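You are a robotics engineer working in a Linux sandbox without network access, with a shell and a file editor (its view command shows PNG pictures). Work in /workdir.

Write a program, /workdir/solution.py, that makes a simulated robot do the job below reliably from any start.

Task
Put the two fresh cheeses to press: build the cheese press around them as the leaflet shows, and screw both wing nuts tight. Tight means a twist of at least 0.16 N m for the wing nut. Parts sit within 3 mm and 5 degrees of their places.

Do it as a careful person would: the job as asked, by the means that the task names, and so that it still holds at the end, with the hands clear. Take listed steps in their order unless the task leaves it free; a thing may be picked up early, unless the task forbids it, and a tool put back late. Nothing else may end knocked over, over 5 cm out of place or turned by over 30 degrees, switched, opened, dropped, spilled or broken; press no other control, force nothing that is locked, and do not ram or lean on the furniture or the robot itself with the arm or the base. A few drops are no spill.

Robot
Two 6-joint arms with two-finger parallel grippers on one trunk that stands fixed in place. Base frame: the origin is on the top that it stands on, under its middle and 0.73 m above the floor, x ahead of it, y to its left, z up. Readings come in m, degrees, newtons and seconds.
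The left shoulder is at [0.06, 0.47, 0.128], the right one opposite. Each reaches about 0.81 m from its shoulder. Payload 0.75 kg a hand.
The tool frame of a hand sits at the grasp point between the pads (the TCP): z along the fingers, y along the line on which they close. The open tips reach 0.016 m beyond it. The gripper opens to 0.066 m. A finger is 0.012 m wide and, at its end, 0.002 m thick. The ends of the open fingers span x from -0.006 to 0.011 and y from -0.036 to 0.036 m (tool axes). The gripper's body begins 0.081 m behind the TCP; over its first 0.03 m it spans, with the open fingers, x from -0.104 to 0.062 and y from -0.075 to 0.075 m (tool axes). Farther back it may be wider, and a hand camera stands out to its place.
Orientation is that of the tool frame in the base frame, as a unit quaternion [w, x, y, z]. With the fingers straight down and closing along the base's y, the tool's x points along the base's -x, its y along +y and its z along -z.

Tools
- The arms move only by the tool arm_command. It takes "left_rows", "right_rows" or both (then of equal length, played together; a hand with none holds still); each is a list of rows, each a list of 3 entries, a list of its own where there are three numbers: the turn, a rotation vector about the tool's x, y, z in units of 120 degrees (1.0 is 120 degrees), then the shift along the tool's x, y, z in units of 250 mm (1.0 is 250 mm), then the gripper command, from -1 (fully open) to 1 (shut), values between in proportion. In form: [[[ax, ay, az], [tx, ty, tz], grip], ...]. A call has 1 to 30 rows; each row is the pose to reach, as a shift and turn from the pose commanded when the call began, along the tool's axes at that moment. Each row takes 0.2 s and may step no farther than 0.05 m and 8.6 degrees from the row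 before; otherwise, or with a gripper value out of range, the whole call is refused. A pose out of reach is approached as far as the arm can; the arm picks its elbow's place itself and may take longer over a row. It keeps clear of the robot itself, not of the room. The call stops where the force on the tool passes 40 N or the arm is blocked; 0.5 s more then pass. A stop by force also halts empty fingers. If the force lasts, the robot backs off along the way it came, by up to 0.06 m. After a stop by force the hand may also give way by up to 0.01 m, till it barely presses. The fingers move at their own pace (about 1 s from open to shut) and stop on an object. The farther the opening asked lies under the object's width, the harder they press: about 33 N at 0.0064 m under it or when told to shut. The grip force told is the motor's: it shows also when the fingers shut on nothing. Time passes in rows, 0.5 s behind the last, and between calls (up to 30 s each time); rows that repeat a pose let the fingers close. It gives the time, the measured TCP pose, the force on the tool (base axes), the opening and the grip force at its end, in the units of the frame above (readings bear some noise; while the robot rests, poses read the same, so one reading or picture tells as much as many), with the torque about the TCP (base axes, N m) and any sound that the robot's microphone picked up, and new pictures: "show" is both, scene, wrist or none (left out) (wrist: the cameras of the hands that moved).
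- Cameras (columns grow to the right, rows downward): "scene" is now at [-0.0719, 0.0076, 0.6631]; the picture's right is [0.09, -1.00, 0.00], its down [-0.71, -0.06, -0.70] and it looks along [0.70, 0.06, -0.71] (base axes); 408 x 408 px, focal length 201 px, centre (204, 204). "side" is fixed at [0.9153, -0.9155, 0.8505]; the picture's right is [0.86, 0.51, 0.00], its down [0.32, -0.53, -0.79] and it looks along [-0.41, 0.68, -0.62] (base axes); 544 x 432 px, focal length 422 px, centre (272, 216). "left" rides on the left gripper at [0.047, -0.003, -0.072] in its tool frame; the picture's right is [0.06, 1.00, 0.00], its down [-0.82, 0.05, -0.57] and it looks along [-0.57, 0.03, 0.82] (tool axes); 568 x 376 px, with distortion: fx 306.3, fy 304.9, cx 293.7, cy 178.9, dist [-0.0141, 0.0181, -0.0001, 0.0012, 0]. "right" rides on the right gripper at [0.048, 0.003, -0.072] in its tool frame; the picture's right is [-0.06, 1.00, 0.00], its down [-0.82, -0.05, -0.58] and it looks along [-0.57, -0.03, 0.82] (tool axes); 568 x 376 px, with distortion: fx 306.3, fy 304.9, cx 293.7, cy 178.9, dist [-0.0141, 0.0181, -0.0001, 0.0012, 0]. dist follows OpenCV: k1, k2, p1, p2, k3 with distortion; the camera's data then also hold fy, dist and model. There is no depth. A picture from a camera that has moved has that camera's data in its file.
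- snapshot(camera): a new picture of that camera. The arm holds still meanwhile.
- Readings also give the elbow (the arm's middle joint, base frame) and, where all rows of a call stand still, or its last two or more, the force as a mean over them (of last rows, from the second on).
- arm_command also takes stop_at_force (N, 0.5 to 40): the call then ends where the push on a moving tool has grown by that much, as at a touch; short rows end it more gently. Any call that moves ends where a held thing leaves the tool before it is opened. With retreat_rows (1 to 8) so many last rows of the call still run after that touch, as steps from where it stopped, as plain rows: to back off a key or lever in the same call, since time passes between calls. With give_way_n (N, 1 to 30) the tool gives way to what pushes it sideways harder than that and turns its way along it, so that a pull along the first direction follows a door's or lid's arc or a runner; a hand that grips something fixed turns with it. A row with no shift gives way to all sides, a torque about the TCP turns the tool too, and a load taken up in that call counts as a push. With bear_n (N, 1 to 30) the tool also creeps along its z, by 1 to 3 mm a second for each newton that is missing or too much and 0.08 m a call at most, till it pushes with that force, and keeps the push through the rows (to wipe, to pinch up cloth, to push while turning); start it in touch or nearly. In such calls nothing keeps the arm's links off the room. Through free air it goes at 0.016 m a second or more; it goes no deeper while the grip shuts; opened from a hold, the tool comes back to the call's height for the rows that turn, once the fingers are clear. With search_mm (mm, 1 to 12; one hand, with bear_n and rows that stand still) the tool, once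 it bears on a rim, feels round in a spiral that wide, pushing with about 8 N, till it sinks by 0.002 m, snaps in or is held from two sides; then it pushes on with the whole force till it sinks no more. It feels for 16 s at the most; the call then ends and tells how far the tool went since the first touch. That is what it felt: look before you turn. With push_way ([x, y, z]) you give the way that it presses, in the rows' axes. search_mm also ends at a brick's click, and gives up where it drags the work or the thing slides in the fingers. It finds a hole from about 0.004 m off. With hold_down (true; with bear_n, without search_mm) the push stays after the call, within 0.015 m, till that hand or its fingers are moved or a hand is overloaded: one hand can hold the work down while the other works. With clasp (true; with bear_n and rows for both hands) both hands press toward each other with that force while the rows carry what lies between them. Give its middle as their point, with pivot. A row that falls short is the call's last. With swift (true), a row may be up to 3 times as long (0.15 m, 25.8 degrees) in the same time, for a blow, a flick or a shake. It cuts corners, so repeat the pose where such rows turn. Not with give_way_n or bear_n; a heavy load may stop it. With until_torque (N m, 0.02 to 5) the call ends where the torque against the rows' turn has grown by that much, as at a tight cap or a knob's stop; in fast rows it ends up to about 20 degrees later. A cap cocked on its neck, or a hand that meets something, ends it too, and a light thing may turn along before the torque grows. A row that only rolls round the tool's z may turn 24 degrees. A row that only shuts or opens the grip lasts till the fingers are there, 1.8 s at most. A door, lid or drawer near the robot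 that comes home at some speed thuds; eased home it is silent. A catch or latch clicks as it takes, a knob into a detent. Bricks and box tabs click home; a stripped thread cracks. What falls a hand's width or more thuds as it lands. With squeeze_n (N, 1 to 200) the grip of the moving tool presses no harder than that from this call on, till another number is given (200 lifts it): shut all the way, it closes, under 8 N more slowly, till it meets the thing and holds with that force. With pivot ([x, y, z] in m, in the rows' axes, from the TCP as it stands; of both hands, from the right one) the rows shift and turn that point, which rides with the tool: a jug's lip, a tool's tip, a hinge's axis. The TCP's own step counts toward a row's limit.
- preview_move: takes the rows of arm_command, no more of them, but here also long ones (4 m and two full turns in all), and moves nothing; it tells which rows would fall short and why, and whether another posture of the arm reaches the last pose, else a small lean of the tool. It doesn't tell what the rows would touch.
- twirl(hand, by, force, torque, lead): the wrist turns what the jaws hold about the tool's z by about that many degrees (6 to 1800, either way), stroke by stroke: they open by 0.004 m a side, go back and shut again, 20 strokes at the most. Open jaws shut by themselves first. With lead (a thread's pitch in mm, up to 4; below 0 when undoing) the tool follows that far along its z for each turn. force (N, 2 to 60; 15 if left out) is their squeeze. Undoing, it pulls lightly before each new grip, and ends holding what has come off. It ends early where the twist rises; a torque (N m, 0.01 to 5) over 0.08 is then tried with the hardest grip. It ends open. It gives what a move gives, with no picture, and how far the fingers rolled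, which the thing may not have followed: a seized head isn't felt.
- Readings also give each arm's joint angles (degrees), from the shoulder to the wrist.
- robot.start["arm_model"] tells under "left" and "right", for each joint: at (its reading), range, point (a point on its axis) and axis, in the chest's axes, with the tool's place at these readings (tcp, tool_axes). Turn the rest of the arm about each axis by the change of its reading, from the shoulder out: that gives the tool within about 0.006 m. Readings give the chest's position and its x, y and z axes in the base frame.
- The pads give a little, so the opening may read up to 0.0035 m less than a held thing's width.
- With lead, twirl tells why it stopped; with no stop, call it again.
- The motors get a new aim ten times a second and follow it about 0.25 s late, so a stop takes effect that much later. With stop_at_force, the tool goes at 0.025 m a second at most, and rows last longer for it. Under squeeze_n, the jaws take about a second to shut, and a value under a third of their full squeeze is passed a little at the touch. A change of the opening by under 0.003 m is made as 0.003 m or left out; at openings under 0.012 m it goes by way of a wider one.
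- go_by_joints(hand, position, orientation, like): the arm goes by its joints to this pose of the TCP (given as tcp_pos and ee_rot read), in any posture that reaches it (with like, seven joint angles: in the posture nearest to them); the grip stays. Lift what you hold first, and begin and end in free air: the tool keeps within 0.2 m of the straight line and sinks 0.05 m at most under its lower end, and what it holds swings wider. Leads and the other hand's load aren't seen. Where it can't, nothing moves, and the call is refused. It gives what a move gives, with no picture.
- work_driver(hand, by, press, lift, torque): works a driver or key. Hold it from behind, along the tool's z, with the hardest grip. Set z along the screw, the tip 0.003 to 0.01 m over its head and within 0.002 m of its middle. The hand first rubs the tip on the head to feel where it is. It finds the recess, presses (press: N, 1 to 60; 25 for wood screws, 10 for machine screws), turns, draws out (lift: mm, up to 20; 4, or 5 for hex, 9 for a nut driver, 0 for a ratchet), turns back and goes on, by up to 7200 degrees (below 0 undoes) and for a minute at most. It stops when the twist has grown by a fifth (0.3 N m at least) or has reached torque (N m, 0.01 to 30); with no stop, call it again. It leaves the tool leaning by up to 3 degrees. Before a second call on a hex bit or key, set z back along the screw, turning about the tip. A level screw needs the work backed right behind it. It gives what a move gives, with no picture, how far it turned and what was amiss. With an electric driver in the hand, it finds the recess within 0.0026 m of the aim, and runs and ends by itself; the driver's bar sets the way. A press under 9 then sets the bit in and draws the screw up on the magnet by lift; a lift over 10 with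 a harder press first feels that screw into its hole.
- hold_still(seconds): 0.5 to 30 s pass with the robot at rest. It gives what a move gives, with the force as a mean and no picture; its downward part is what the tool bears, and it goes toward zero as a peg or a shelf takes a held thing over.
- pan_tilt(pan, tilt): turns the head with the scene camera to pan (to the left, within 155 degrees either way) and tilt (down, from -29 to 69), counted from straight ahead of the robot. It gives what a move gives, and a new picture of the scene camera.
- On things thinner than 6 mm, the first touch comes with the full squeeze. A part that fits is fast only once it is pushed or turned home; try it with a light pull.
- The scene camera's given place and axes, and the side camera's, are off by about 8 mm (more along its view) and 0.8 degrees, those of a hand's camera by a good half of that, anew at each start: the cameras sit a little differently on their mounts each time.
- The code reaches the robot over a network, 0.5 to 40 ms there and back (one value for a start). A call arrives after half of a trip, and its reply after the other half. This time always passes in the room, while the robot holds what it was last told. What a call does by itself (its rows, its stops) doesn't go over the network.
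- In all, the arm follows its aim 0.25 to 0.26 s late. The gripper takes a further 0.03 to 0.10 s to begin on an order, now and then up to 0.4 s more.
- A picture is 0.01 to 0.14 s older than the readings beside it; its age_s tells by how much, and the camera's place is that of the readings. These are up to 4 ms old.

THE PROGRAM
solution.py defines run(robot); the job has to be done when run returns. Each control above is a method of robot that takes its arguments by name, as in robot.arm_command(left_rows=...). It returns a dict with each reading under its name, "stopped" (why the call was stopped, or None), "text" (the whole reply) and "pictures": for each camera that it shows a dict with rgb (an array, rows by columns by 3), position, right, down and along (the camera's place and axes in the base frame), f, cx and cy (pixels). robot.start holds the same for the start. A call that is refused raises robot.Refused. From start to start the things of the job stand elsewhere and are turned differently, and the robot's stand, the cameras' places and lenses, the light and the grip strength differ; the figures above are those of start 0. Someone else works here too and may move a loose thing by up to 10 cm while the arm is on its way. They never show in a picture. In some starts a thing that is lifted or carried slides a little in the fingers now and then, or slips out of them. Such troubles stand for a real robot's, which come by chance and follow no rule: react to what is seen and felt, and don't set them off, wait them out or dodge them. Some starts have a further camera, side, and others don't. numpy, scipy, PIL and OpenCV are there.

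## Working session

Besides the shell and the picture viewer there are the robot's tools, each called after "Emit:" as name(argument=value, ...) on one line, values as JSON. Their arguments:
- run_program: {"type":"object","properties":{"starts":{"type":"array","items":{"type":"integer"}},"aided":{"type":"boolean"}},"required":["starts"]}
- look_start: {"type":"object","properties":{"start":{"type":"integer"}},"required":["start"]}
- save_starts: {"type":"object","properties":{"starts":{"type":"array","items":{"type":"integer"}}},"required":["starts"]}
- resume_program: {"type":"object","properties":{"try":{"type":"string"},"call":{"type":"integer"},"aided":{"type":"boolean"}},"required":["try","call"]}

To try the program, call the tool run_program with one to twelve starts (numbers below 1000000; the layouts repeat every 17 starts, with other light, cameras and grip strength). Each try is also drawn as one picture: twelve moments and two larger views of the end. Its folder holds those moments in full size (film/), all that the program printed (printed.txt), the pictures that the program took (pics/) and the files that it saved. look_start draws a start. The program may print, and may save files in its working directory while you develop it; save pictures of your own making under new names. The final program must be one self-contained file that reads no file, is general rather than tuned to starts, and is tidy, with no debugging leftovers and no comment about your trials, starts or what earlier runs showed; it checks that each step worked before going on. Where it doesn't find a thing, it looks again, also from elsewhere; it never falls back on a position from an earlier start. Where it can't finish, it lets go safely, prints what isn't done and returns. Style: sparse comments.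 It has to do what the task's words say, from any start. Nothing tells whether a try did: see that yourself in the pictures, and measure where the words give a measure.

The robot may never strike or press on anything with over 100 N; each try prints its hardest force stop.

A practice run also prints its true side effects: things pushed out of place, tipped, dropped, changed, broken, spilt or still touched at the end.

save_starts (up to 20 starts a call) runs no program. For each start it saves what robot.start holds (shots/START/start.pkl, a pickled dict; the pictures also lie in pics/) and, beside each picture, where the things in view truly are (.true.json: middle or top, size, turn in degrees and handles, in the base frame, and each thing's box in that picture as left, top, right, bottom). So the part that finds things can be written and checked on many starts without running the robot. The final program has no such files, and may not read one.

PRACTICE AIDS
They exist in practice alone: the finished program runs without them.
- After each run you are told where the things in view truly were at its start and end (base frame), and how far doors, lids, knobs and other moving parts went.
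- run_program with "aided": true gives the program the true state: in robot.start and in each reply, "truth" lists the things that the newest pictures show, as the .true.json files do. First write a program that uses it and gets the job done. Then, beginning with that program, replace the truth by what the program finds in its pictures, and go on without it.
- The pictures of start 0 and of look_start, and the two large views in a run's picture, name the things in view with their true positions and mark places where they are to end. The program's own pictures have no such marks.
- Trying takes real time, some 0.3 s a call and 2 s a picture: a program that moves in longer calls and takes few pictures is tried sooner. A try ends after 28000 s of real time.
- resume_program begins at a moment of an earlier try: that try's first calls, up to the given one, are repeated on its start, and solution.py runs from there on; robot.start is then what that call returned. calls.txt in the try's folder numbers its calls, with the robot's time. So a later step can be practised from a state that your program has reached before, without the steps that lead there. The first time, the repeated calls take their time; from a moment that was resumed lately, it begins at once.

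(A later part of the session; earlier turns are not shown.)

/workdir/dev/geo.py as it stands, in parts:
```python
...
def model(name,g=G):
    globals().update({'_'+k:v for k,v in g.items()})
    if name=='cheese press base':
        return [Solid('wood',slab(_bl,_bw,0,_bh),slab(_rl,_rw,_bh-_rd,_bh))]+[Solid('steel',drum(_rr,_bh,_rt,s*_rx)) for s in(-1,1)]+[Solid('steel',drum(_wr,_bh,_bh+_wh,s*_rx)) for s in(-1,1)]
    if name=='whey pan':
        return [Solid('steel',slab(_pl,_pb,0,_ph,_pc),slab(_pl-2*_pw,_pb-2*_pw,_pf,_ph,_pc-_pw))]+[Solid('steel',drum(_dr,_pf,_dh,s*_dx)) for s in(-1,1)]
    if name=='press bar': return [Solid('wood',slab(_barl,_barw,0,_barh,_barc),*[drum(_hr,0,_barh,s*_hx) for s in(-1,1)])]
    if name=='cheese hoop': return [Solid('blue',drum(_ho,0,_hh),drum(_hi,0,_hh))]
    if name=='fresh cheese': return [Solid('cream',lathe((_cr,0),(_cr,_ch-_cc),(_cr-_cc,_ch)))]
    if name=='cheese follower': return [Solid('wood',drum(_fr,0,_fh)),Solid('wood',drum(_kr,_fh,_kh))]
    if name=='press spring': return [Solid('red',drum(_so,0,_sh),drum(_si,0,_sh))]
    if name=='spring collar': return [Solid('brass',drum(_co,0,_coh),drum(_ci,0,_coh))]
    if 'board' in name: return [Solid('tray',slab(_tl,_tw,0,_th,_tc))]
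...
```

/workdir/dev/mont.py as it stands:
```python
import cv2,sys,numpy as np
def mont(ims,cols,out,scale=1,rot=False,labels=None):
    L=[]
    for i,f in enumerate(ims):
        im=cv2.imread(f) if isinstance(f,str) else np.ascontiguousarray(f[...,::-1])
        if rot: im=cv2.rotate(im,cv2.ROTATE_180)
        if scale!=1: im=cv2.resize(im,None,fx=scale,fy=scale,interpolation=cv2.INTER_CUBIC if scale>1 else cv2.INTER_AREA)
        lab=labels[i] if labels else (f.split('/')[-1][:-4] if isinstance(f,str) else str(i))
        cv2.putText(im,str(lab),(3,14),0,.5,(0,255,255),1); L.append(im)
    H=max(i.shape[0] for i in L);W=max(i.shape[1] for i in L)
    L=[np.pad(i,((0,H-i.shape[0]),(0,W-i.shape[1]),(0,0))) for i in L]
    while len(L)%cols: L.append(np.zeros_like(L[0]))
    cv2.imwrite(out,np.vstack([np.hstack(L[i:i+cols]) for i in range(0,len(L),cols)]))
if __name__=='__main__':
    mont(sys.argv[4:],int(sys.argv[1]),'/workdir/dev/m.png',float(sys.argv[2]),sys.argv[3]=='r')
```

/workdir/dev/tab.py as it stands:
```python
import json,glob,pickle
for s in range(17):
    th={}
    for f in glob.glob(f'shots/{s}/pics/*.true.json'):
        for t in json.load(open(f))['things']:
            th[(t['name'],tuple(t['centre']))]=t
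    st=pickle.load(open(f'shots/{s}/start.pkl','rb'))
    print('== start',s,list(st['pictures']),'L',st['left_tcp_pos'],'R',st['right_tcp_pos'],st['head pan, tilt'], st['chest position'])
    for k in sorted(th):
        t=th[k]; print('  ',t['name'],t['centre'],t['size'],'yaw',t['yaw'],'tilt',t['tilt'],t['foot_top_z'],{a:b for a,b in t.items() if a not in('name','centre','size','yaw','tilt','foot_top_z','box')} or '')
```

View /workdir/start0/pics/000_side.png

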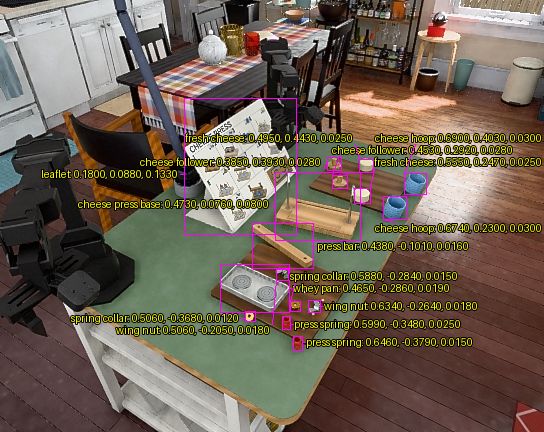

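```bash
cd /workdir; python dev/tab.py | cut -c1-130 | sed 's/cheese press //; s/cheese //; s/press //; s/spring collar/collar/; s/fresh /fresh/' | awk '{$1=$1};1' | sed 's/\[[0-9.]*, [0-9.]*, [0-9.]*\] yaw/yaw/' | tr -d ' ' | paste -sd' ' | sed 's/==start/\n==/g'
```

```text
==0['scene','right','left','side']L[0.3257,0.1363,0.2167]R[0.3409,-0.702,0.2615][5.0,45.3][0.0001,0.0001,0 follower[0.385,0.393,0.028]yaw-63.0tilt0[0.01,0.046] follower[0.453,0.292,0.028]yaw30.0tilt0[0.01,0.046] hoop[0.674,0.23,0.03]yaw153.0tilt12[0.0,0.06] hoop[0.69,0.403,0.03]yaw1.0tilt12[0.0,0.06] base[0.473,0.076,0.08]yaw9.0tilt0[0.0,0.161] fresh[0.495,0.443,0.025]yaw-135.0tilt0[0.01,0.04] fresh[0.555,0.247,0.025]yaw-55.0tilt0[0.01,0.04] leaflet[0.18,0.088,0.133]yaw91.0tilt0[0.0,0.265] bar[0.438,-0.101,0.016]yaw163.0tilt9[0.0,0.032] spring[0.599,-0.348,0.025]yaw-118.0tilt0[0.01,0.04] spring[0.646,-0.379,0.015]yaw-113.0tilt0[0.0,0.03] collar[0.506,-0.368,0.012]yaw7.0tilt41[-0.002,0.025] collar[0.588,-0.284,0.015]yaw89.0tilt0[0.01,0.02] wheypan[0.465,-0.286,0.019]yaw179.0tilt0[0.01,0.028] wingnut[0.506,-0.205,0.018]yaw-13.0tilt90[0.01,0.026] wingnut[0.634,-0.264,0.018]yaw-90.0tilt90[0.01,0.026] 
==1['scene','right','left','side']L[0.3247,0.1392,0.2566]R[0.3363,-0.1043,0.2542][4.0,44.9][-0.0001,0.0001, follower[0.41,0.353,0.028]yaw-148.0tilt0[0.01,0.046] follower[0.44,0.444,0.028]yaw-56.0tilt0[0.01,0.046] hoop[0.619,0.286,0.034]yaw82.0tilt0[0.01,0.058] hoop[0.633,0.385,0.034]yaw82.0tilt0[0.01,0.058] base[0.459,0.063,0.08]yaw-169.0tilt0[0.0,0.161] fresh[0.524,0.218,0.022]yaw-153.0tilt21[-0.005,0.048] fresh[0.536,0.4,0.025]yaw82.0tilt0[0.01,0.04] leaflet[0.189,0.146,0.133]yaw85.0tilt0[0.0,0.265] bar[0.47,-0.118,0.015]yaw-1.0tilt24[0.0,0.03] spring[0.487,-0.272,0.025]yaw-177.0tilt0[0.01,0.04] spring[0.612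,-0.329,0.025]yaw-91.0tilt0[0.01,0.04] collar[0.537,-0.378,0.011]yaw122.0tilt32[-0.002,0.023] collar[0.629,-0.183,0.015]yaw-177.0tilt0[0.01,0.02] wheypan[0.399,-0.274,0.019]yaw-89.0tilt0[0.01,0.028] wingnut[0.529,-0.211,0.018]yaw-128.0tilt90[0.01,0.026] wingnut[0.541,-0.279,0.018]yaw-178.0tilt90[0.01,0.026] 
==2['scene','right','left','side']L[0.3353,0.1086,0.2158]R[0.3364,-0.248,0.2691][-7.8,44.2][0.0001,0.0,0.1 follower[0.404,0.264,0.028]yaw169.0tilt0[0.01,0.046] follower[0.426,0.368,0.028]yaw107.0tilt0[0.01,0.046] hoop[0.602,0.257,0.034]yaw-129.0tilt0[0.01,0.058] hoop[0.636,0.146,0.03]yaw-47.0tilt12[0.0,0.06] base[0.438,-0.075,0.08]yaw152.0tilt0[0.0,0.161] fresh[0.458,0.164,0.025]yaw-54.0tilt0[0.01,0.04] fresh[0.483,0.289,0.025]yaw161.0tilt0[0.01,0.04] leaflet[0.169,-0.1,0.133]yaw92.0tilt0[0.0,0.265] bar[0.468,-0.271,0.019]yaw-173.0tilt0[0.01,0.028] spring[0.522,-0.431,0.025]yaw95.0tilt0[0.01,0.04] spring[0.591,-0.482,0.01]yaw-175.0tilt90[-0.004,0.023] collar[0.517,-0.382,0.015]yaw95.0tilt0[0.01,0.02] collar[0.569,-0.377,0.015]yaw95.0tilt0[0.01,0.02] wheypan[0.381,-0.461,0.019]yaw37.0tilt0[0.01,0.028] wingnut[0.377,-0.333,0.018]yaw-47.0tilt90[0.01,0.026] wingnut[0.565,-0.325,0.021]yaw95.0tilt0[0.01,0.031] 
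==3['scene','right','left','side']L[0.3345,0.1105,0.2153]R[0.3243,-0.7188,0.2055][3.4,55.5][-0.0001,-0.0001 follower[0.401,0.368,0.028]yaw-175.0tilt0[0.01,0.046] follower[0.448,0.249,0.028]yaw-34.0tilt0[0.01,0.046] hoop[0.359,0.461,0.029]yaw-168.0tilt11[-0.002,0.061] hoop[0.623,0.3,0.034]yaw90.0tilt0[0.01,0.058] base[0.469,0.004,0.08]yaw172.0tilt0[0.0,0.161] fresh[0.598,0.177,0.015]yaw-7.0tilt0[0.0,0.03] fresh[0.617,0.411,0.025]yaw16.0tilt0[0.01,0.04] leaflet[0.201,0.048,0.133]yaw93.0tilt0[0.0,0.265] bar[0.562,-0.151,0.019]yaw-2.0tilt0[0.01,0.028] spring[0.518,-0.383,0.015]yaw43.0tilt0[0.0,0.03] spring[0.567,-0.318,0.025]yaw-125.0tilt0[0.01,0.04] collar[0.591,-0.361,0.015]yaw-179.0tilt0[0.01,0.02] collar[0.634,-0.353,0.015]yaw89.0tilt0[0.01,0.02] wheypan[0.387,-0.334,0.019]yaw144.0tilt0[0.01,0.028] wingnut[0.516,-0.219,0.018]yaw2.0tilt90[0.01,0.026] wingnut[0.648,-0.237,0.021]yaw91.0tilt0[0.01,0.031] 
==4['scene','right','left','side']L[0.3331,0.1172,0.2162]R[0.29,-0.7506,0.2075][-5.2,52.3][-0.0001,-0.0,0. follower[0.427,0.2,0.028]yaw90.0tilt0[0.01,0.046] follower[0.474,0.276,0.028]yaw154.0tilt0[0.01,0.046] hoop[0.641,0.12,0.032]yaw-159.0tilt18[-0.003,0.067] hoop[0.681,0.357,0.03]yaw114.0tilt13[0.0,0.061] base[0.431,-0.056,0.08]yaw114.0tilt0[0.0,0.161] fresh[0.533,0.365,0.025]yaw-134.0tilt0[0.01,0.04] fresh[0.548,0.187,0.025]yaw-144.0tilt0[0.01,0.04] leaflet[0.183,0.002,0.133]yaw97.0tilt0[0.0,0.265] bar[0.49,-0.277,0.019]yaw-173.0tilt0[0.01,0.028] spring[0.53,-0.496,0.009]yaw10.0tilt90[-0.004,0.023] spring[0.63,-0.431,0.025]yaw97.0tilt0[0.01,0.04] collar[0.572,-0.388,0.015]yaw97.0tilt0[0.01,0.02] collar[0.624,-0.381,0.015]yaw97.0tilt0[0.01,0.02] wheypan[0.451,-0.408,0.019]yaw-173.0tilt0[0.01,0.028] wingnut[0.566,-0.336,0.021]yaw97.0tilt0[0.01,0.031] wingnut[0.592,-0.482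,0.008]yaw58.0tilt90[-0.006,0.021] 
==5['scene','right','left','side']L[0.3443,0.0761,0.2149]R[0.3789,-0.2388,0.2168][-2.1,47.5][-0.0002,0.0003 follower[0.426,0.193,0.028]yaw86.0tilt0[0.01,0.046] follower[0.433,0.293,0.028]yaw86.0tilt0[0.01,0.046] hoop[0.386,0.372,0.03]yaw68.0tilt12[-0.002,0.062] hoop[0.654,0.335,0.034]yaw31.0tilt0[0.01,0.058] base[0.476,-0.056,0.08]yaw-26.0tilt0[0.0,0.161] fresh[0.506,0.292,0.025]yaw-173.0tilt0[0.01,0.04] fresh[0.588,0.167,0.025]yaw-66.0tilt0[0.01,0.04] leaflet[0.188,0.027,0.133]yaw82.0tilt0[0.0,0.265] bar[0.479,-0.261,0.019]yaw-180.0tilt0[0.01,0.028] spring[0.532,-0.463,0.025]yaw102.0tilt0[0.01,0.04] spring[0.664,-0.438,0.025]yaw99.0tilt0[0.01,0.04] collar[0.51,-0.39,0.015]yaw103.0tilt0[0.01,0.02] collar[0.554,-0.383,0.015]yaw94.0tilt0[0.01,0.02] wheypan[0.436,-0.448,0.019]yaw91.0tilt0[0.01,0.028] wingnut[0.495,-0.205,0.008]yaw-164.0tilt90[0.0,0.016] wingnut[0.637,-0.369,0.018]yaw120.0tilt90[0.01,0.026] 
==6['scene','right','left','side']L[0.3584,0.215,0.2157]R[0.3357,-0.7082,0.2625][2.8,51.7][0.0001,0.0,0.12 follower[0.373,0.407,0.025]yaw-104.0tilt18[-0.002,0.052] follower[0.419,0.286,0.028]yaw-156.0tilt0[0.01,0.046] hoop[0.516,0.468,0.034]yaw132.0tilt0[0.01,0.058] hoop[0.681,0.281,0.034]yaw-40.0tilt0[0.01,0.058] base[0.451,0.059,0.08]yaw99.0tilt0[0.0,0.161] fresh[0.462,0.382,0.025]yaw-86.0tilt0[0.01,0.04] fresh[0.517,0.265,0.025]yaw-107.0tilt0[0.01,0.04] leaflet[0.203,-0.022,0.133]yaw91.0tilt0[0.0,0.265] bar[0.525,-0.17,0.019]yaw-180.0tilt0[0.01,0.028] spring[0.584,-0.383,0.015]yaw-51.0tilt0[0.0,0.03] spring[0.657,-0.348,0.025]yaw-36.0tilt0[0.01,0.04] collar[0.569,-0.279,0.015]yaw-21.0tilt0[0.01,0.02] collar[0.667,-0.305,0.015]yaw170.0tilt0[0.01,0.02] wheypan[0.45,-0.35,0.019]yaw53.0tilt0[0.01,0.028] wingnut[0.473,-0.112,0.008]yaw-145.0tilt90[0.0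,0.016] wingnut[0.645,-0.238,0.021]yaw90.0tilt0[0.01,0.031] 
==7['scene','right','left','side']L[0.3266,0.1329,0.2158]R[0.3184,-0.1511,0.2577][5.4,53.0][0.0001,-0.0001, follower[0.369,0.406,0.028]yaw-17.0tilt0[0.01,0.046] follower[0.42,0.264,0.028]yaw94.0tilt0[0.01,0.046] hoop[0.606,0.275,0.034]yaw-162.0tilt0[0.01,0.058] hoop[0.664,0.468,0.03]yaw-175.0tilt13[-0.002,0.062] base[0.429,0.048,0.08]yaw91.0tilt0[0.0,0.161] fresh[0.496,0.247,0.025]yaw63.0tilt0[0.01,0.04] fresh[0.504,0.424,0.025]yaw-20.0tilt0[0.01,0.04] leaflet[0.208,0.105,0.133]yaw81.0tilt0[0.0,0.265] bar[0.525,-0.17,0.019]yaw-180.0tilt0[0.01,0.028] spring[0.542,-0.4,0.009]yaw178.0tilt90[-0.003,0.021] spring[0.665,-0.367,0.025]yaw-144.0tilt0[0.01,0.04] collar[0.593,-0.29,0.015]yaw90.0tilt0[0.01,0.02] collar[0.645,-0.29,0.015]yaw90.0tilt0[0.01,0.02] wheypan[0.47,-0.295,0.019]yaw-180.0tilt0[0.01,0.028] wingnut[0.472,-0.375,0.009]yaw-156.0tilt82[-0.007,0.025] wingnut[0.593,-0.238,0.021]yaw90.0tilt0[0.01,0.031] 
==8['scene','right','left','side']L[0.3304,0.1225,0.2156]R[0.317,-0.1552,0.2507][4.8,53.4][-0.0001,0.0,0.1 follower[0.423,0.467,0.028]yaw-72.0tilt0[0.01,0.046] follower[0.483,0.253,0.028]yaw88.0tilt0[0.01,0.046] hoop[0.619,0.276,0.034]yaw125.0tilt0[0.01,0.058] hoop[0.67,0.41,0.031]yaw-91.0tilt15[0.0,0.062] base[0.453,0.059,0.08]yaw118.0tilt0[0.0,0.161] fresh[0.478,0.331,0.025]yaw74.0tilt0[0.01,0.04] fresh[0.525,0.42,0.025]yaw-172.0tilt0[0.01,0.04] leaflet[0.207,-0.081,0.133]yaw87.0tilt0[0.0,0.265] bar[0.48,-0.158,0.019]yaw-4.0tilt0[0.01,0.028] spring[0.631,-0.384,0.015]yaw-94.0tilt0[0.0,0.03] spring[0.637,-0.205,0.025]yaw166.0tilt0[0.01,0.04] collar[0.468,-0.369,0.015]yaw55.0tilt0[0.01,0.02] collar[0.623,-0.289,0.015]yaw-171.0tilt0[0.01,0.02] wheypan[0.47,-0.295,0.019]yaw-180.0tilt0[0.01,0.028] wingnut[0.488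,-0.214,0.018]yaw16.0tilt90[0.01,0.026] wingnut[0.536,-0.384,0.008]yaw-71.0tilt95[-0.006,0.022] 
==9['scene','right','left','side']L[0.3683,0.1956,0.2153]R[0.3408,-0.6997,0.2034][3.3,53.0][-0.0001,0.0001, follower[0.418,0.346,0.028]yaw31.0tilt0[0.01,0.046] follower[0.423,0.453,0.028]yaw136.0tilt0[0.01,0.046] hoop[0.54,0.493,0.03]yaw-67.0tilt13[-0.002,0.062] hoop[0.654,0.431,0.034]yaw52.0tilt0[0.01,0.058] hoopboard[0.524,0.354,0.005]yaw90.0tilt0[0.0,0.01] base[0.467,0.076,0.08]yaw79.0tilt0[0.0,0.161] fresh[0.499,0.276,0.025]yaw-114.0tilt0[0.01,0.04] fresh[0.669,0.328,0.025]yaw79.0tilt0[0.01,0.04] bar[0.53,-0.174,0.019]yaw-177.0tilt0[0.01,0.028] spring[0.596,-0.306,0.025]yaw-166.0tilt0[0.01,0.04] spring[0.64,-0.38,0.015]yaw-15.0tilt0[0.0,0.03] collar[0.517,-0.371,0.015]yaw-91.0tilt0[0.01,0.02] collar[0.655,-0.289,0.015]yaw93.0tilt0[0.01,0.02] wheypan[0.434,-0.349,0.019]yaw-90.0tilt0[0.01,0.028] wingnut[0.459,-0.123,0.008]yaw-120.0tilt90[-0.006,0.021] wingnut[0.613,-0.221,0.018]yaw8.0tilt90[0.01,0.026] 
==10['scene','right','left','side']L[0.3422,0.0839,0.2148]R[0.3594,-0.2119,0.2169][-5.3,48.6][-0.0002,0.000 follower[0.483,0.364,0.028]yaw19.0tilt0[0.01,0.046] follower[0.51,0.23,0.028]yaw150.0tilt0[0.01,0.046] hoop[0.616,0.388,0.03]yaw-2.0tilt13[0.0,0.06] hoop[0.663,0.21,0.034]yaw-55.0tilt0[0.01,0.058] base[0.49,-0.049,0.08]yaw-24.0tilt0[0.0,0.161] fresh[0.357,0.329,0.02]yaw-99.0tilt14[-0.002,0.042] fresh[0.428,0.114,0.021]yaw-122.0tilt16[-0.003,0.045] leaflet[0.193,-0.141,0.133]yaw94.0tilt0[0.0,0.265] bar[0.509,-0.275,0.019]yaw-177.0tilt0[0.01,0.028] spring[0.548,-0.47,0.025]yaw86.0tilt0[0.01,0.04] spring[0.657,-0.459,0.025]yaw91.0tilt0[0.01,0.04] collar[0.583,-0.417,0.015]yaw-67.0tilt0[0.01,0.02] collar[0.614,-0.477,0.011]yaw-126.0tilt34[-0.003,0.024] wheypan[0.381,-0.398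,0.019]yaw95.0tilt0[0.01,0.028] wingnut[0.58,-0.339,0.021]yaw93.0tilt0[0.01,0.031] wingnut[0.632,-0.337,0.021]yaw93.0tilt0[0.01,0.031] 
==11['scene','right','left','side']L[0.3181,0.1538,0.2168]R[0.3142,-0.7307,0.2685][-1.1,45.1][-0.0,-0.0001, follower[0.355,0.273,0.024]yaw-1.0tilt17[-0.001,0.05] follower[0.44,0.153,0.028]yaw167.0tilt0[0.01,0.046] hoop[0.626,0.35,0.034]yaw-5.0tilt0[0.01,0.058] hoop[0.646,0.196,0.034]yaw128.0tilt0[0.01,0.058] base[0.494,-0.031,0.08]yaw174.0tilt0[0.0,0.161] fresh[0.399,0.35,0.025]yaw-180.0tilt0[0.01,0.04] fresh[0.516,0.207,0.025]yaw137.0tilt0[0.01,0.04] leaflet[0.179,-0.071,0.133]yaw90.0tilt0[0.0,0.265] bar[0.521,-0.238,0.019]yaw-17.0tilt0[0.01,0.028] spring[0.465,-0.495,0.009]yaw0.0tilt90[-0.003,0.021] spring[0.639,-0.314,0.025]yaw-145.0tilt0[0.01,0.04] collar[0.39,-0.316,0.015]yaw119.0tilt0[0.01,0.02] collar[0.616,-0.484,0.005]yaw-43.0tilt0[0.0,0.01] wheypan[0.47,-0.395,0.019]yaw-180.0tilt0[0.01,0.028] wingnut[0.593,-0.338,0.021]yaw90.0tilt0[0.01,0.031] wingnut[0.626,-0.397,0.018]yaw135.0tilt90[0.01,0.026] 
==12['scene','right','left','side']L[0.3745,0.1839,0.2162]R[0.3133,-0.1633,0.2873][-1.1,47.5][0.0,-0.0,0.1 follower[0.371,0.22,0.028]yaw-13.0tilt0[0.01,0.046] follower[0.411,0.379,0.028]yaw175.0tilt0[0.01,0.046] hoop[0.573,0.25,0.034]yaw90.0tilt0[0.01,0.058] hoop[0.609,0.346,0.034]yaw-136.0tilt0[0.01,0.058] hoopboard[0.475,0.3,0.005]yaw90.0tilt0[0.0,0.01] base[0.434,0.032,0.08]yaw-149.0tilt0[0.0,0.161] fresh[0.304,0.381,0.02]yaw-8.0tilt14[-0.002,0.042] fresh[0.468,0.212,0.025]yaw-51.0tilt0[0.01,0.04] bar[0.444,-0.233,0.019]yaw1.0tilt0[0.01,0.028] spring[0.473,-0.428,0.025]yaw99.0tilt0[0.01,0.04] spring[0.537,-0.41,0.025]yaw-94.0tilt0[0.01,0.04] collar[0.589,-0.404,0.015]yaw-175.0tilt0[0.01,0.02] collar[0.595,-0.339,0.015]yaw96.0tilt0[0.01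,0.02] wheypan[0.352,-0.407,0.019]yaw-91.0tilt0[0.01,0.028] wingnut[0.434,-0.131,0.008]yaw-123.0tilt90[0.0,0.016] wingnut[0.604,-0.24,0.018]yaw15.0tilt90[0.01,0.026] 
==13['scene','right','left','side']L[0.3382,0.0984,0.2145]R[0.3638,-0.2042,0.2157][-5.6,48.9][0.0001,-0.000 follower[0.378,0.284,0.024]yaw-57.0tilt16[-0.003,0.051] follower[0.565,0.224,0.028]yaw-175.0tilt0[0.01,0.046] hoop[0.4,0.184,0.034]yaw42.0tilt0[0.01,0.058] hoop[0.633,0.315,0.034]yaw166.0tilt0[0.01,0.058] base[0.459,-0.055,0.08]yaw92.0tilt0[0.0,0.161] fresh[0.498,0.116,0.022]yaw-167.0tilt21[-0.003,0.047] fresh[0.532,0.354,0.025]yaw22.0tilt0[0.01,0.04] leaflet[0.212,0.044,0.133]yaw93.0tilt0[0.0,0.265] bar[0.441,-0.31,0.019]yaw10.0tilt0[0.01,0.028] spring[0.419,-0.475,0.025]yaw10.0tilt0[0.01,0.04] spring[0.623,-0.325,0.025]yaw-105.0tilt0[0.01,0.04] collar[0.602,-0.485,0.012]yaw-132.0tilt42[-0.003,0.027] collar[0.615,-0.394,0.015]yaw3.0tilt0[0.01,0.02] wheypan[0.466,-0.405,0.019]yaw-180.0tilt0[0.01,0.028] wingnut[0.42,-0.227,0.008]yaw136.0tilt97[-0.006,0.022] wingnut[0.659,-0.402,0.018]yaw-64.0tilt90[0.01,0.026] 
==14['scene','right','left','side']L[0.3022,0.1839,0.2688]R[0.3258,-0.1354,0.2568][5.8,46.2][-0.0,0.0001,0 follower[0.374,0.425,0.026]yaw116.0tilt24[-0.005,0.058] follower[0.413,0.332,0.028]yaw-108.0tilt0[0.01,0.046] hoop[0.62,0.287,0.034]yaw86.0tilt0[0.01,0.058] hoop[0.679,0.399,0.034]yaw-24.0tilt0[0.01,0.058] base[0.492,0.06,0.08]yaw27.0tilt0[0.0,0.161] fresh[0.508,0.46,0.025]yaw-73.0tilt0[0.01,0.04] fresh[0.517,0.314,0.025]yaw-71.0tilt0[0.01,0.04] leaflet[0.192,0.106,0.133]yaw87.0tilt0[0.0,0.265] bar[0.445,-0.137,0.019]yaw161.0tilt0[0.01,0.028] spring[0.603,-0.315,0.025]yaw-125.0tilt0[0.01,0.04] spring[0.645,-0.34,0.025]yaw90.0tilt0[0.01,0.04] collar[0.416,-0.377,0.011]yaw167.0tilt38[-0.002,0.024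] collar[0.528,-0.378,0.011]yaw-134.0tilt33[-0.003,0.024] wheypan[0.47,-0.295,0.019]yaw180.0tilt0[0.01,0.028] wingnut[0.593,-0.378,0.009]yaw-111.0tilt82[-0.007,0.025] wingnut[0.597,-0.218,0.018]yaw-4.0tilt90[0.004,0.031] 
==15['scene','right','left','side']L[0.342,0.0864,0.2155]R[0.2892,-0.7528,0.2531][-5.1,55.9][-0.0001,-0.0, follower[0.415,0.134,0.028]yaw-27.0tilt0[0.01,0.046] follower[0.432,0.331,0.028]yaw-154.0tilt0[0.01,0.046] hoop[0.696,0.148,0.03]yaw73.0tilt12[0.0,0.06] hoop[0.699,0.348,0.03]yaw-56.0tilt12[-0.002,0.061] base[0.459,-0.056,0.08]yaw111.0tilt0[0.0,0.161] fresh[0.504,0.182,0.025]yaw84.0tilt0[0.01,0.04] fresh[0.514,0.36,0.025]yaw-137.0tilt0[0.01,0.04] leaflet[0.199,-0.052,0.133]yaw89.0tilt0[0.0,0.265] bar[0.511,-0.286,0.019]yaw-175.0tilt0[0.01,0.028] spring[0.516,-0.478,0.025]yaw84.0tilt0[0.01,0.04] spring[0.645,-0.445,0.025]yaw95.0tilt0[0.01,0.04] collar[0.556,-0.424,0.015]yaw159.0tilt0[0.01,0.02] collar[0.641,-0.395,0.015]yaw95.0tilt0[0.01,0.02] wheypan[0.43,-0.395,0.019]yaw-163.0tilt0[0.01,0.028] wingnut[0.562,-0.482,0.018]yaw38.0tilt90[0.01,0.026] wingnut[0.585,-0.348,0.021]yaw95.0tilt0[0.01,0.031] 
==16['scene','right','left','side']L[0.3224,0.1452,0.2164]R[0.3496,-0.6891,0.2065][-0.1,50.8][0.0,0.0,0.12 follower[0.4,0.455,0.028]yaw98.0tilt0[0.01,0.046] follower[0.419,0.329,0.028]yaw-154.0tilt0[0.01,0.046] hoop[0.59,0.389,0.034]yaw-178.0tilt0[0.01,0.058] hoop[0.62,0.487,0.03]yaw-73.0tilt12[-0.002,0.061] base[0.484,0.079,0.08]yaw5.0tilt0[0.0,0.161] fresh[0.501,0.253,0.025]yaw-131.0tilt0[0.01,0.04] fresh[0.502,0.444,0.025]yaw86.0tilt0[0.01,0.04] leaflet[0.198,-0.06,0.133]yaw79.0tilt0[0.0,0.265] bar[0.525,-0.17,0.019]yaw-180.0tilt0[0.01,0.028] spring[0.582,-0.298,0.025]yaw-113.0tilt0[0.01,0.04] spring[0.599,-0.401,0.01]yaw-2.0tilt90[-0.004,0.023] collar[0.645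,-0.29,0.015]yaw90.0tilt0[0.01,0.02] collar[0.655,-0.357,0.015]yaw-124.0tilt0[0.01,0.02] wheypan[0.462,-0.39,0.017]yaw108.0tilt5[0.0,0.035] wingnut[0.533,-0.216,0.018]yaw173.0tilt90[0.004,0.031] wingnut[0.667,-0.249,0.017]yaw171.0tilt90[0.002,0.033]
```

```bash
cd /workdir; ls runs/005_start7/pics | head -80; cat runs/005_start7/printed.txt | head -60 | cut -c1-200; ls runs/005_start7; cat dev/kc.py; cat dev/t9.py
```

```text
000_left.json
000_left.png
000_right.json
000_right.png
000_scene.json
000_scene.png
000_side.json
000_side.png
003_right.json
003_right.png
005_right.json
005_right.png
007_right.json
007_right.png
010_right.json
010_right.png
012_right.json
012_right.png
014_right.json
014_right.png
016_right.json
016_right.png
019_right.json
019_right.png
021_right.json
021_right.png
023_right.json
023_right.png
025_right.json
025_right.png
028_right.json
028_right.png
030_right.json
030_right.png
032_right.json
032_right.png
035_right.json
035_right.png
037_right.json
037_right.png
041_left.json
041_left.png
043_left.json
043_left.png
045_left.json
045_left.png
047_left.json
047_left.png
050_left.json
050_left.png
052_left.json
052_left.png
055_left.json
055_left.png
057_left.json
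057_left.png
060_left.json
060_left.png
1  l t 1.3 p [0.3605 0.3482 0.1935] err [ 0.5 -1.8 -6.5] [ 0.6  1.1 -0.1] F [2.2, -2.1, 0.2] M [0.0, -0.01, 0.03] w 0.066 0.1 q [ 22.1  -5.3 102.8  -0.1  83.8  22. ]
2 whey pan r t 2.7 p [ 0.3967 -0.3253  0.1179] err [-0.8  0.6 -9.1] [-0.6  1.4 -0.2] F [1.5, 0.9, 0.2] M [-0.01, 0.05, -0.03] w 0.066 0.0 q [ 23.3   6.  104.   -0.1  71.6   0.3]
4 whey pan r t 3.9 p [ 0.4334 -0.3094  0.0985] err [-4.9 -0.9 -7.6] [-0.6  1.2 -0.1] F [-3.3, -1.2, -0.4] M [-0.01, 0.0, -0.04] w 0.066 0.0 q [23.3 23.8 83.3  0.  89.2  0.2]
6 press bar r t 4.8 p [ 0.4528 -0.2146  0.117 ] err [ -6.   -1.9 -10. ] [-0.9  1.5 -0.1] F [-3.4, -1.6, -1.1] M [-0.01, 0.02, -0.02] w 0.066 0.1 q [33.  25.  76.2  0.1 80.7  0.1]
8 press bar r t 6.4 p [ 0.4931 -0.1891  0.0967] err [-3.  -0.4 -9.4] [-0.7  1.1  0. ] F [-3.6, -2.2, 0.2] M [0.01, 0.02, 0.01] w 0.066 0.1 q [ 33.   52.   33.6   0.  110.7   0.1]
10 wing nut r t 8.9 p [ 0.4393 -0.3787  0.032 ] err [3.6 4.7 0. ] [ 0.3 -0.1  0.2] F [3.3, 2.0, 6.2] M [0.22, 0.08, -0.03] w 0.066 0.1 q [ 13.5   7.1 124.4   0.2  28.3   0. ]
12 wing nut r t 10.5 p [ 0.5518 -0.2566  0.0356] err [-7.1 -3.7 -8.4] [-0.4  1.2 -0.2] F [-7.3, -4.3, 6.0] M [0.09, 0.08, 0.04] w 0.066 0.1 q [23.4 30.3 85.9  0.1 45.2 -0.1]
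14 spring collar r t 11.4 p [ 0.6022 -0.2888  0.0356] err [-7.2 12.1 -2.4] [0.3 0.8 1.1] F [-5.7, 0.3, 6.1] M [0.28, 0.09, 0.07] w 0.066 0.0 q [18.3 36.5 75.   0.6 49.3 -0.1]
16 spring collar r t 12.4 p [ 0.5605 -0.3043  0.0323] err [ 2.8 -2.4 -5.7] [-0.3  0.6 -0.6] F [3.8, 1.7, 4.6] M [0.17, 0.03, -0.05] w 0.066 0.1 q [18.4 28.7 89.5 -0.1 42.4  0.3]
18 spring collar r t 13.6 p [ 0.62   -0.2866  0.0323] err [-7.5  4.6 -5.7] [-0.3  1.1  0.6] F [-8.7, -1.7, 6.2] M [0.22, 0.07, 0.18] w 0.066 0.0 q [18.1 40.6 68.   0.  52.5  0. ]
20 spring collar r t 14.7 p [ 0.5804 -0.2959  0.0323] err [ 3.6 -2.8 -5.7] [ 0.   0.2 -0.6] F [3.9, 0.9, 5.5] M [0.2, 0.03, -0.06] w 0.066 0.0 q [18.5 32.3 83.3  0.1 44.6  0.1]
22 press spring r t 15.6 p [ 0.6221 -0.3753  0.0364] err [ -6.2  -2.1 -11.6] [-0.   1.4 -0.2] F [-3.2, -1.3, 0.4] M [0.07, -0.05, 0.01] w 0.066 0.1 q [ 9.5 36.5 74.5  0.2 50.4 -0.1]
24 press spring r t 16.5 p [ 0.6403 -0.3686  0.0367] err [ -6.1  -4.  -11.3] [-0.3  1.6 -0.3] F [-4.4, -1.6, 0.9] M [0.06, -0.02, 0.04] w 0.066 0.0 q [ 9.9 40.6 67.1  0.  54.1 -0.1]
26 press spring r t 17.6 p [ 0.6889 -0.39    0.0328] err [ -7.1   2.5 -15.2] [-0.4  2.   0.5] F [-7.9, 0.7, 0.1] M [0.05, 0.03, 0.15] w 0.066 0.0 q [ 7.3 52.8 44.7  0.  64.6 -0.2]
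28 press spring r t 19.7 p [ 0.5131 -0.4115  0.0324] err [ 4.  -1.6 -0.6] [ 0.2 -0.3 -0.6] F [3.7, -0.3, 5.1] M [0.18, 0.03, -0.04] w 0.066 0.1 q [  7.4  17.2 109.    0.1  33.5   0.3]
30 press spring r t 22.2 p [ 0.7136 -0.3847  0.0328] err [ -5.5   3.9 -15.2] [-0.2  2.1  0.4] F [-4.8, -0.4, 0.2] M [0.01, 0.04, 0.06] w 0.066 0.1 q [ 7.4 67.2 16.5  0.1 78.5 -0.1]
32 press spring r t 24.7 p [ 0.5343 -0.4087  0.0322] err [ 4.2  1.  -0.8] [ 0.2 -0.1 -0.4] F [4.6, 1.0, 6.8] M [0.24, 0.07, -0.06] w 0.066 0.1 q [  7.3  20.5 103.6   0.1  35.8   0.2]
34  r t 26.4 p [ 0.362  -0.4213  0.1941] err [ 2.  -1.3 -5.9] [-0.2  1.   0.1] F [1.7, 1.0, 0.9] M [-0.01, -0.06, 0.01] w 0.066 0.1 q [  9.1  -8.9 106.5   0.   83.5   9. ]
35 cheese follower l t 28.0 p [0.3595 0.3016 0.0724] err [ 0.3  2.8 -1.5] [0.2 0.4 0.4] F [1.1, -0.2, 1.2] M [0.03, 0.03, 0.03] w 0.066 0.0 q [ 29.4  -5.4 130.3   0.1  35.7  -0.1]
37 cheese follower l t 29.1 p [0.2999 0.4194 0.0711] err [-0.6 -0.8 -2.8] [-0.1  0.7 -0.1] F [0.4, -0.5, -0.3] M [-0.04, -0.01, -0.01] w 0.066 0.1 q [ 11.8 -24.7 148.2   0.3  37.1  -0.2]
39 fresh cheese l t 30.5 p [0.4275 0.2834 0.0632] err [-6.2  4.5 -7.7] [0.6 1.5 0.2] F [-1.7, 0.4, -0.2] M [-0.02, -0.03, 0.02] w 0.066 0.0 q [ 26.9   7.5 115.8   0.1  38.3  -0.1]
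41 fresh cheese l t 31.6 p [0.4326 0.4305 0.0624] err [-1.8 -0.7 -8.5] [ 0.1  1.3 -0.3] F [2.4, 0.2, -0.7] M [0.0, 0.03, 0.06] w 0.066 0.1 q [  6.    1.5 124.2   0.   35.7  -0.1]
43 cheese hoop l t 33.0 p [0.5335 0.3015 0.0696] err [ -6.6   3.  -10.3] [0.3 1.3 0.1] F [-3.2, 2.0, -0.7] M [0.0, -0.02, 0.01] w 0.066 0.1 q [19.5 21.7 93.1  0.3 46.6 -0.2]
45 cheese hoop l t 34.1 p [0.5875 0.4691 0.0651] err [ -6.5   0.9 -10.8] [ 0.2  1.4 -0. ] F [-3.2, 1.0, 0.2] M [-0.01, -0.05, 0.01] w 0.066 0.1 q [ 0.1 26.5 86.1 -0.2 48.8 -0.1]
47  l t 35.7 p [0.3629 0.301  0.2135] err [ 2.9  1.  -6.5] [0.7 1.2 0.2] F [2.7, -1.5, 1.6] M [-0.04, -0.04, -0.05] w 0.066 0.1 q [ 29.2 -14.1 110.    0.   65.5  -0.2]
48 base l t 36.8 p [0.2971 0.201  0.1655] err [ 0.4  1.6 -2. ] [0.2 0.2 0.2] F [1.3, 0.3, 0.7] M [0.01, 0.05, 0.02] w 0.066 0.0 q [ 48.6 -10.8 116.3   0.   54.8  -0.1]
50 rod l t 37.7 p [0.3989 0.1771 0.1516] err [ -6.1   3.5 -10.4] [ 1.3  1.5 -0.2] F [-1.5, 1.8, 0.4] M [0.02, 0.01, 0.03] w 0.066 0.0 q [ 40.9   2.1 106.8   0.   43.1   0. ]
52 rod l t 39.2 p [0.3862 0.1869 0.1216] err [ -2.1  -1.1 -10.6] [ 1.2  1.1 -0.5] F [1.2, -0.6, -0.3] M [0.0, 0.01, -0.02] w 0.066 0.1 q [ 40.9  -3.6 129.7   0.7   5.7  -1. ]
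calls.txt
film
film.png
log.pkl
pics
printed.txt
solution.py
import pickle,sys
from geo import *
import kin
from kin import SH,SG,six,mat,Rx,Ry,Rz,TOOL
from scipy.optimize import least_squares
np.set_printoptions(suppress=True,linewidth=200,precision=2)
D=pickle.load(open('cams.pkl','rb'))
def fk(h,q,L=(.05955,.3,.3,.1997,0,0,0)):
    a=np.asarray(q)*SG[h]
    R=Rz(a[0])@Ry(a[1]); p=SH[h]+L[4:7]+R@[L[0],0,L[1]]
    R=R@Ry(a[2]-90); p=p+R@[L[2],0,0]
    R=R@Rx(a[3])@Ry(a[4])@Rx(a[5]); p=p+R@[L[3],0,0]
    return pose(p,R@TOOL)
def dq(h,q,x):
    T=fk(h,q); az=np.radians(q[0]*SG[h][0]); er=np.array([np.cos(az),np.sin(az),0]); a=np.radians(q[1]);b=np.radians(q[1]+q[2])
    z=T[:3,2]@er
    t2=np.sin(b)+.25*z; t1=1.3*np.sin(a+.2)+t2
    return x[:6]+np.array([0,x[12]*t1,x[13]*t2,0,x[14]*z,0])
from kc import *
out=pickle.load(open('cams2.pkl','rb'))
for h,x0,C in out:
    M=np.mean([inv(fk(h,c['q']))@c['T0'] for c in C],0); U,_,V=np.linalg.svd(M[:3,:3]); M[:3,:3]=U@V
    for mode in ('T0','q','back'):
        def res(x,raw=False):
            o=[]
            for c in C:
                q=c['q']; E=inv(fk(h,q))@c['T0'] if mode!='q' else M
                T=fk(h,q+dq(h,q,x)+(x[15:21]*c['dir'] if mode=='back' else 0))@E@pose(x[6:9]*1e-3,turn(x[9:12])); e=inv(c['T'])@T; e=np.r_[e[:3,3]*1e3,rotvec(e[:3,:3])]
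                S=np.linalg.inv(c['H'])*.5+np.diag([.1]*3+[.003]*3)
                o.append(e if raw else np.linalg.solve(np.linalg.cholesky(S),e))
            return np.array(o) if raw else np.r_[np.concatenate(o),x/np.array([3]*6+[8]*3+[1]*3+[1]*9)]
        s=least_squares(res,np.r_[x0,np.zeros(6)],loss='soft_l1'); r=res(s.x,True); at=r[:,:3]+np.cross(np.radians(r[:,3:]),[0,0,300])
        print(h,mode,len(C),'cost',round(s.cost),'res',r.std(0),'at300',at.std(0),s.x[12:] if mode=='back' else '')
```

```bash
cd /workdir; P=runs/005_start7/pics; python dev/mont.py 3 1 r $P/010_right.png $P/012_right.png $P/014_right.png $P/016_right.png $P/028_right.png $P/030_right.png $P/050_left.png $P/052_left.png $P/003_right.png; cat shots/7/pics/*right.true.json | head -60
```

```text
{"time_s": 0.0, "things": [{"name": "cheese press base", "centre": [0.429, 0.048, 0.08], "size": [0.25, 0.12, 0.161], "yaw": 91.0, "tilt": 0, "foot_top_z": [0.0, 0.161], "box": [359, 70, 599, 225]}, {"name": "whey pan", "centre": [0.47, -0.295, 0.019], "size": [0.17, 0.09, 0.018], "yaw": -180.0, "tilt": 0, "foot_top_z": [0.01, 0.028], "box": [122, 100, 229, 226]}, {"name": "press bar", "centre": [0.525, -0.17, 0.019], "size": [0.24, 0.03, 0.018], "yaw": -180.0, "tilt": 0, "foot_top_z": [0.01, 0.028], "box": [267, 115, 299, 269]}, {"name": "cheese hoop", "centre": [0.606, 0.275, 0.034], "size": [0.06, 0.06, 0.048], "yaw": -162.0, "tilt": 0, "foot_top_z": [0.01, 0.058], "box": [584, 257, 598, 272]}, {"name": "fresh cheese", "centre": [0.496, 0.247, 0.025], "size": [0.051, 0.051, 0.03], "yaw": 63.0, "tilt": 0, "foot_top_z": [0.01, 0.04]}, {"name": "cheese follower", "centre": [0.42, 0.264, 0.028], "size": [0.052, 0.052, 0.036], "yaw": 94.0, "tilt": 0, "foot_top_z": [0.01, 0.046]}, {"name": "press spring",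 "centre": [0.665, -0.367, 0.025], "size": [0.02, 0.02, 0.03], "yaw": -144.0, "tilt": 0, "foot_top_z": [0.01, 0.04], "box": [156, 266, 174, 287]}, {"name": "spring collar", "centre": [0.645, -0.29, 0.015], "size": [0.024, 0.024, 0.01], "yaw": 90.0, "tilt": 0, "foot_top_z": [0.01, 0.02], "box": [204, 256, 221, 271]}, {"name": "cheese hoop", "centre": [0.664, 0.468, 0.03], "size": [0.06, 0.06, 0.048], "yaw": -175.0, "tilt": 13, "foot_top_z": [-0.002, 0.062]}, {"name": "fresh cheese", "centre": [0.504, 0.424, 0.025], "size": [0.051, 0.051, 0.03], "yaw": -20.0, "tilt": 0, "foot_top_z": [0.01, 0.04]}, {"name": "cheese follower", "centre": [0.369, 0.406, 0.028], "size": [0.052, 0.052, 0.036], "yaw": -17.0, "tilt": 0, "foot_top_z": [0.01, 0.046]}, {"name": "press spring", "centre": [0.542, -0.4, 0.009], "size": [0.02, 0.02, 0.03], "yaw": 178.0, "tilt": 90, "foot_top_z": [-0.003, 0.021]}, {"name": "spring collar", "centre": [0.593, -0.29, 0.015], "size": [0.024, 0.024, 0.01], "yaw": 90.0, "tilt": 0, "foot_top_z": [0.01, 0.02], "box": [197, 231, 215, 247]}, {"name": "wing nut", "centre": [0.472, -0.375, 0.009], "size": [0.041, 0.016, 0.021], "yaw": -156.0, "tilt": 82, "foot_top_z": [-0.007, 0.025]}, {"name": "wing nut", "centre": [0.593, -0.238, 0.021], "size": [0.041, 0.016, 0.021], "yaw": 90.0, "tilt": 0, "foot_top_z": [0.01, 0.031], "box": [226, 233, 255, 248]}, {"name": "leaflet", "centre": [0.208, 0.105, 0.133], "size": [0.42, 0.193, 0.265], "yaw": 81.0, "tilt": 0, "foot_top_z": [0.0, 0.265], "box": [420, -24, 602, 9]}]}
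```

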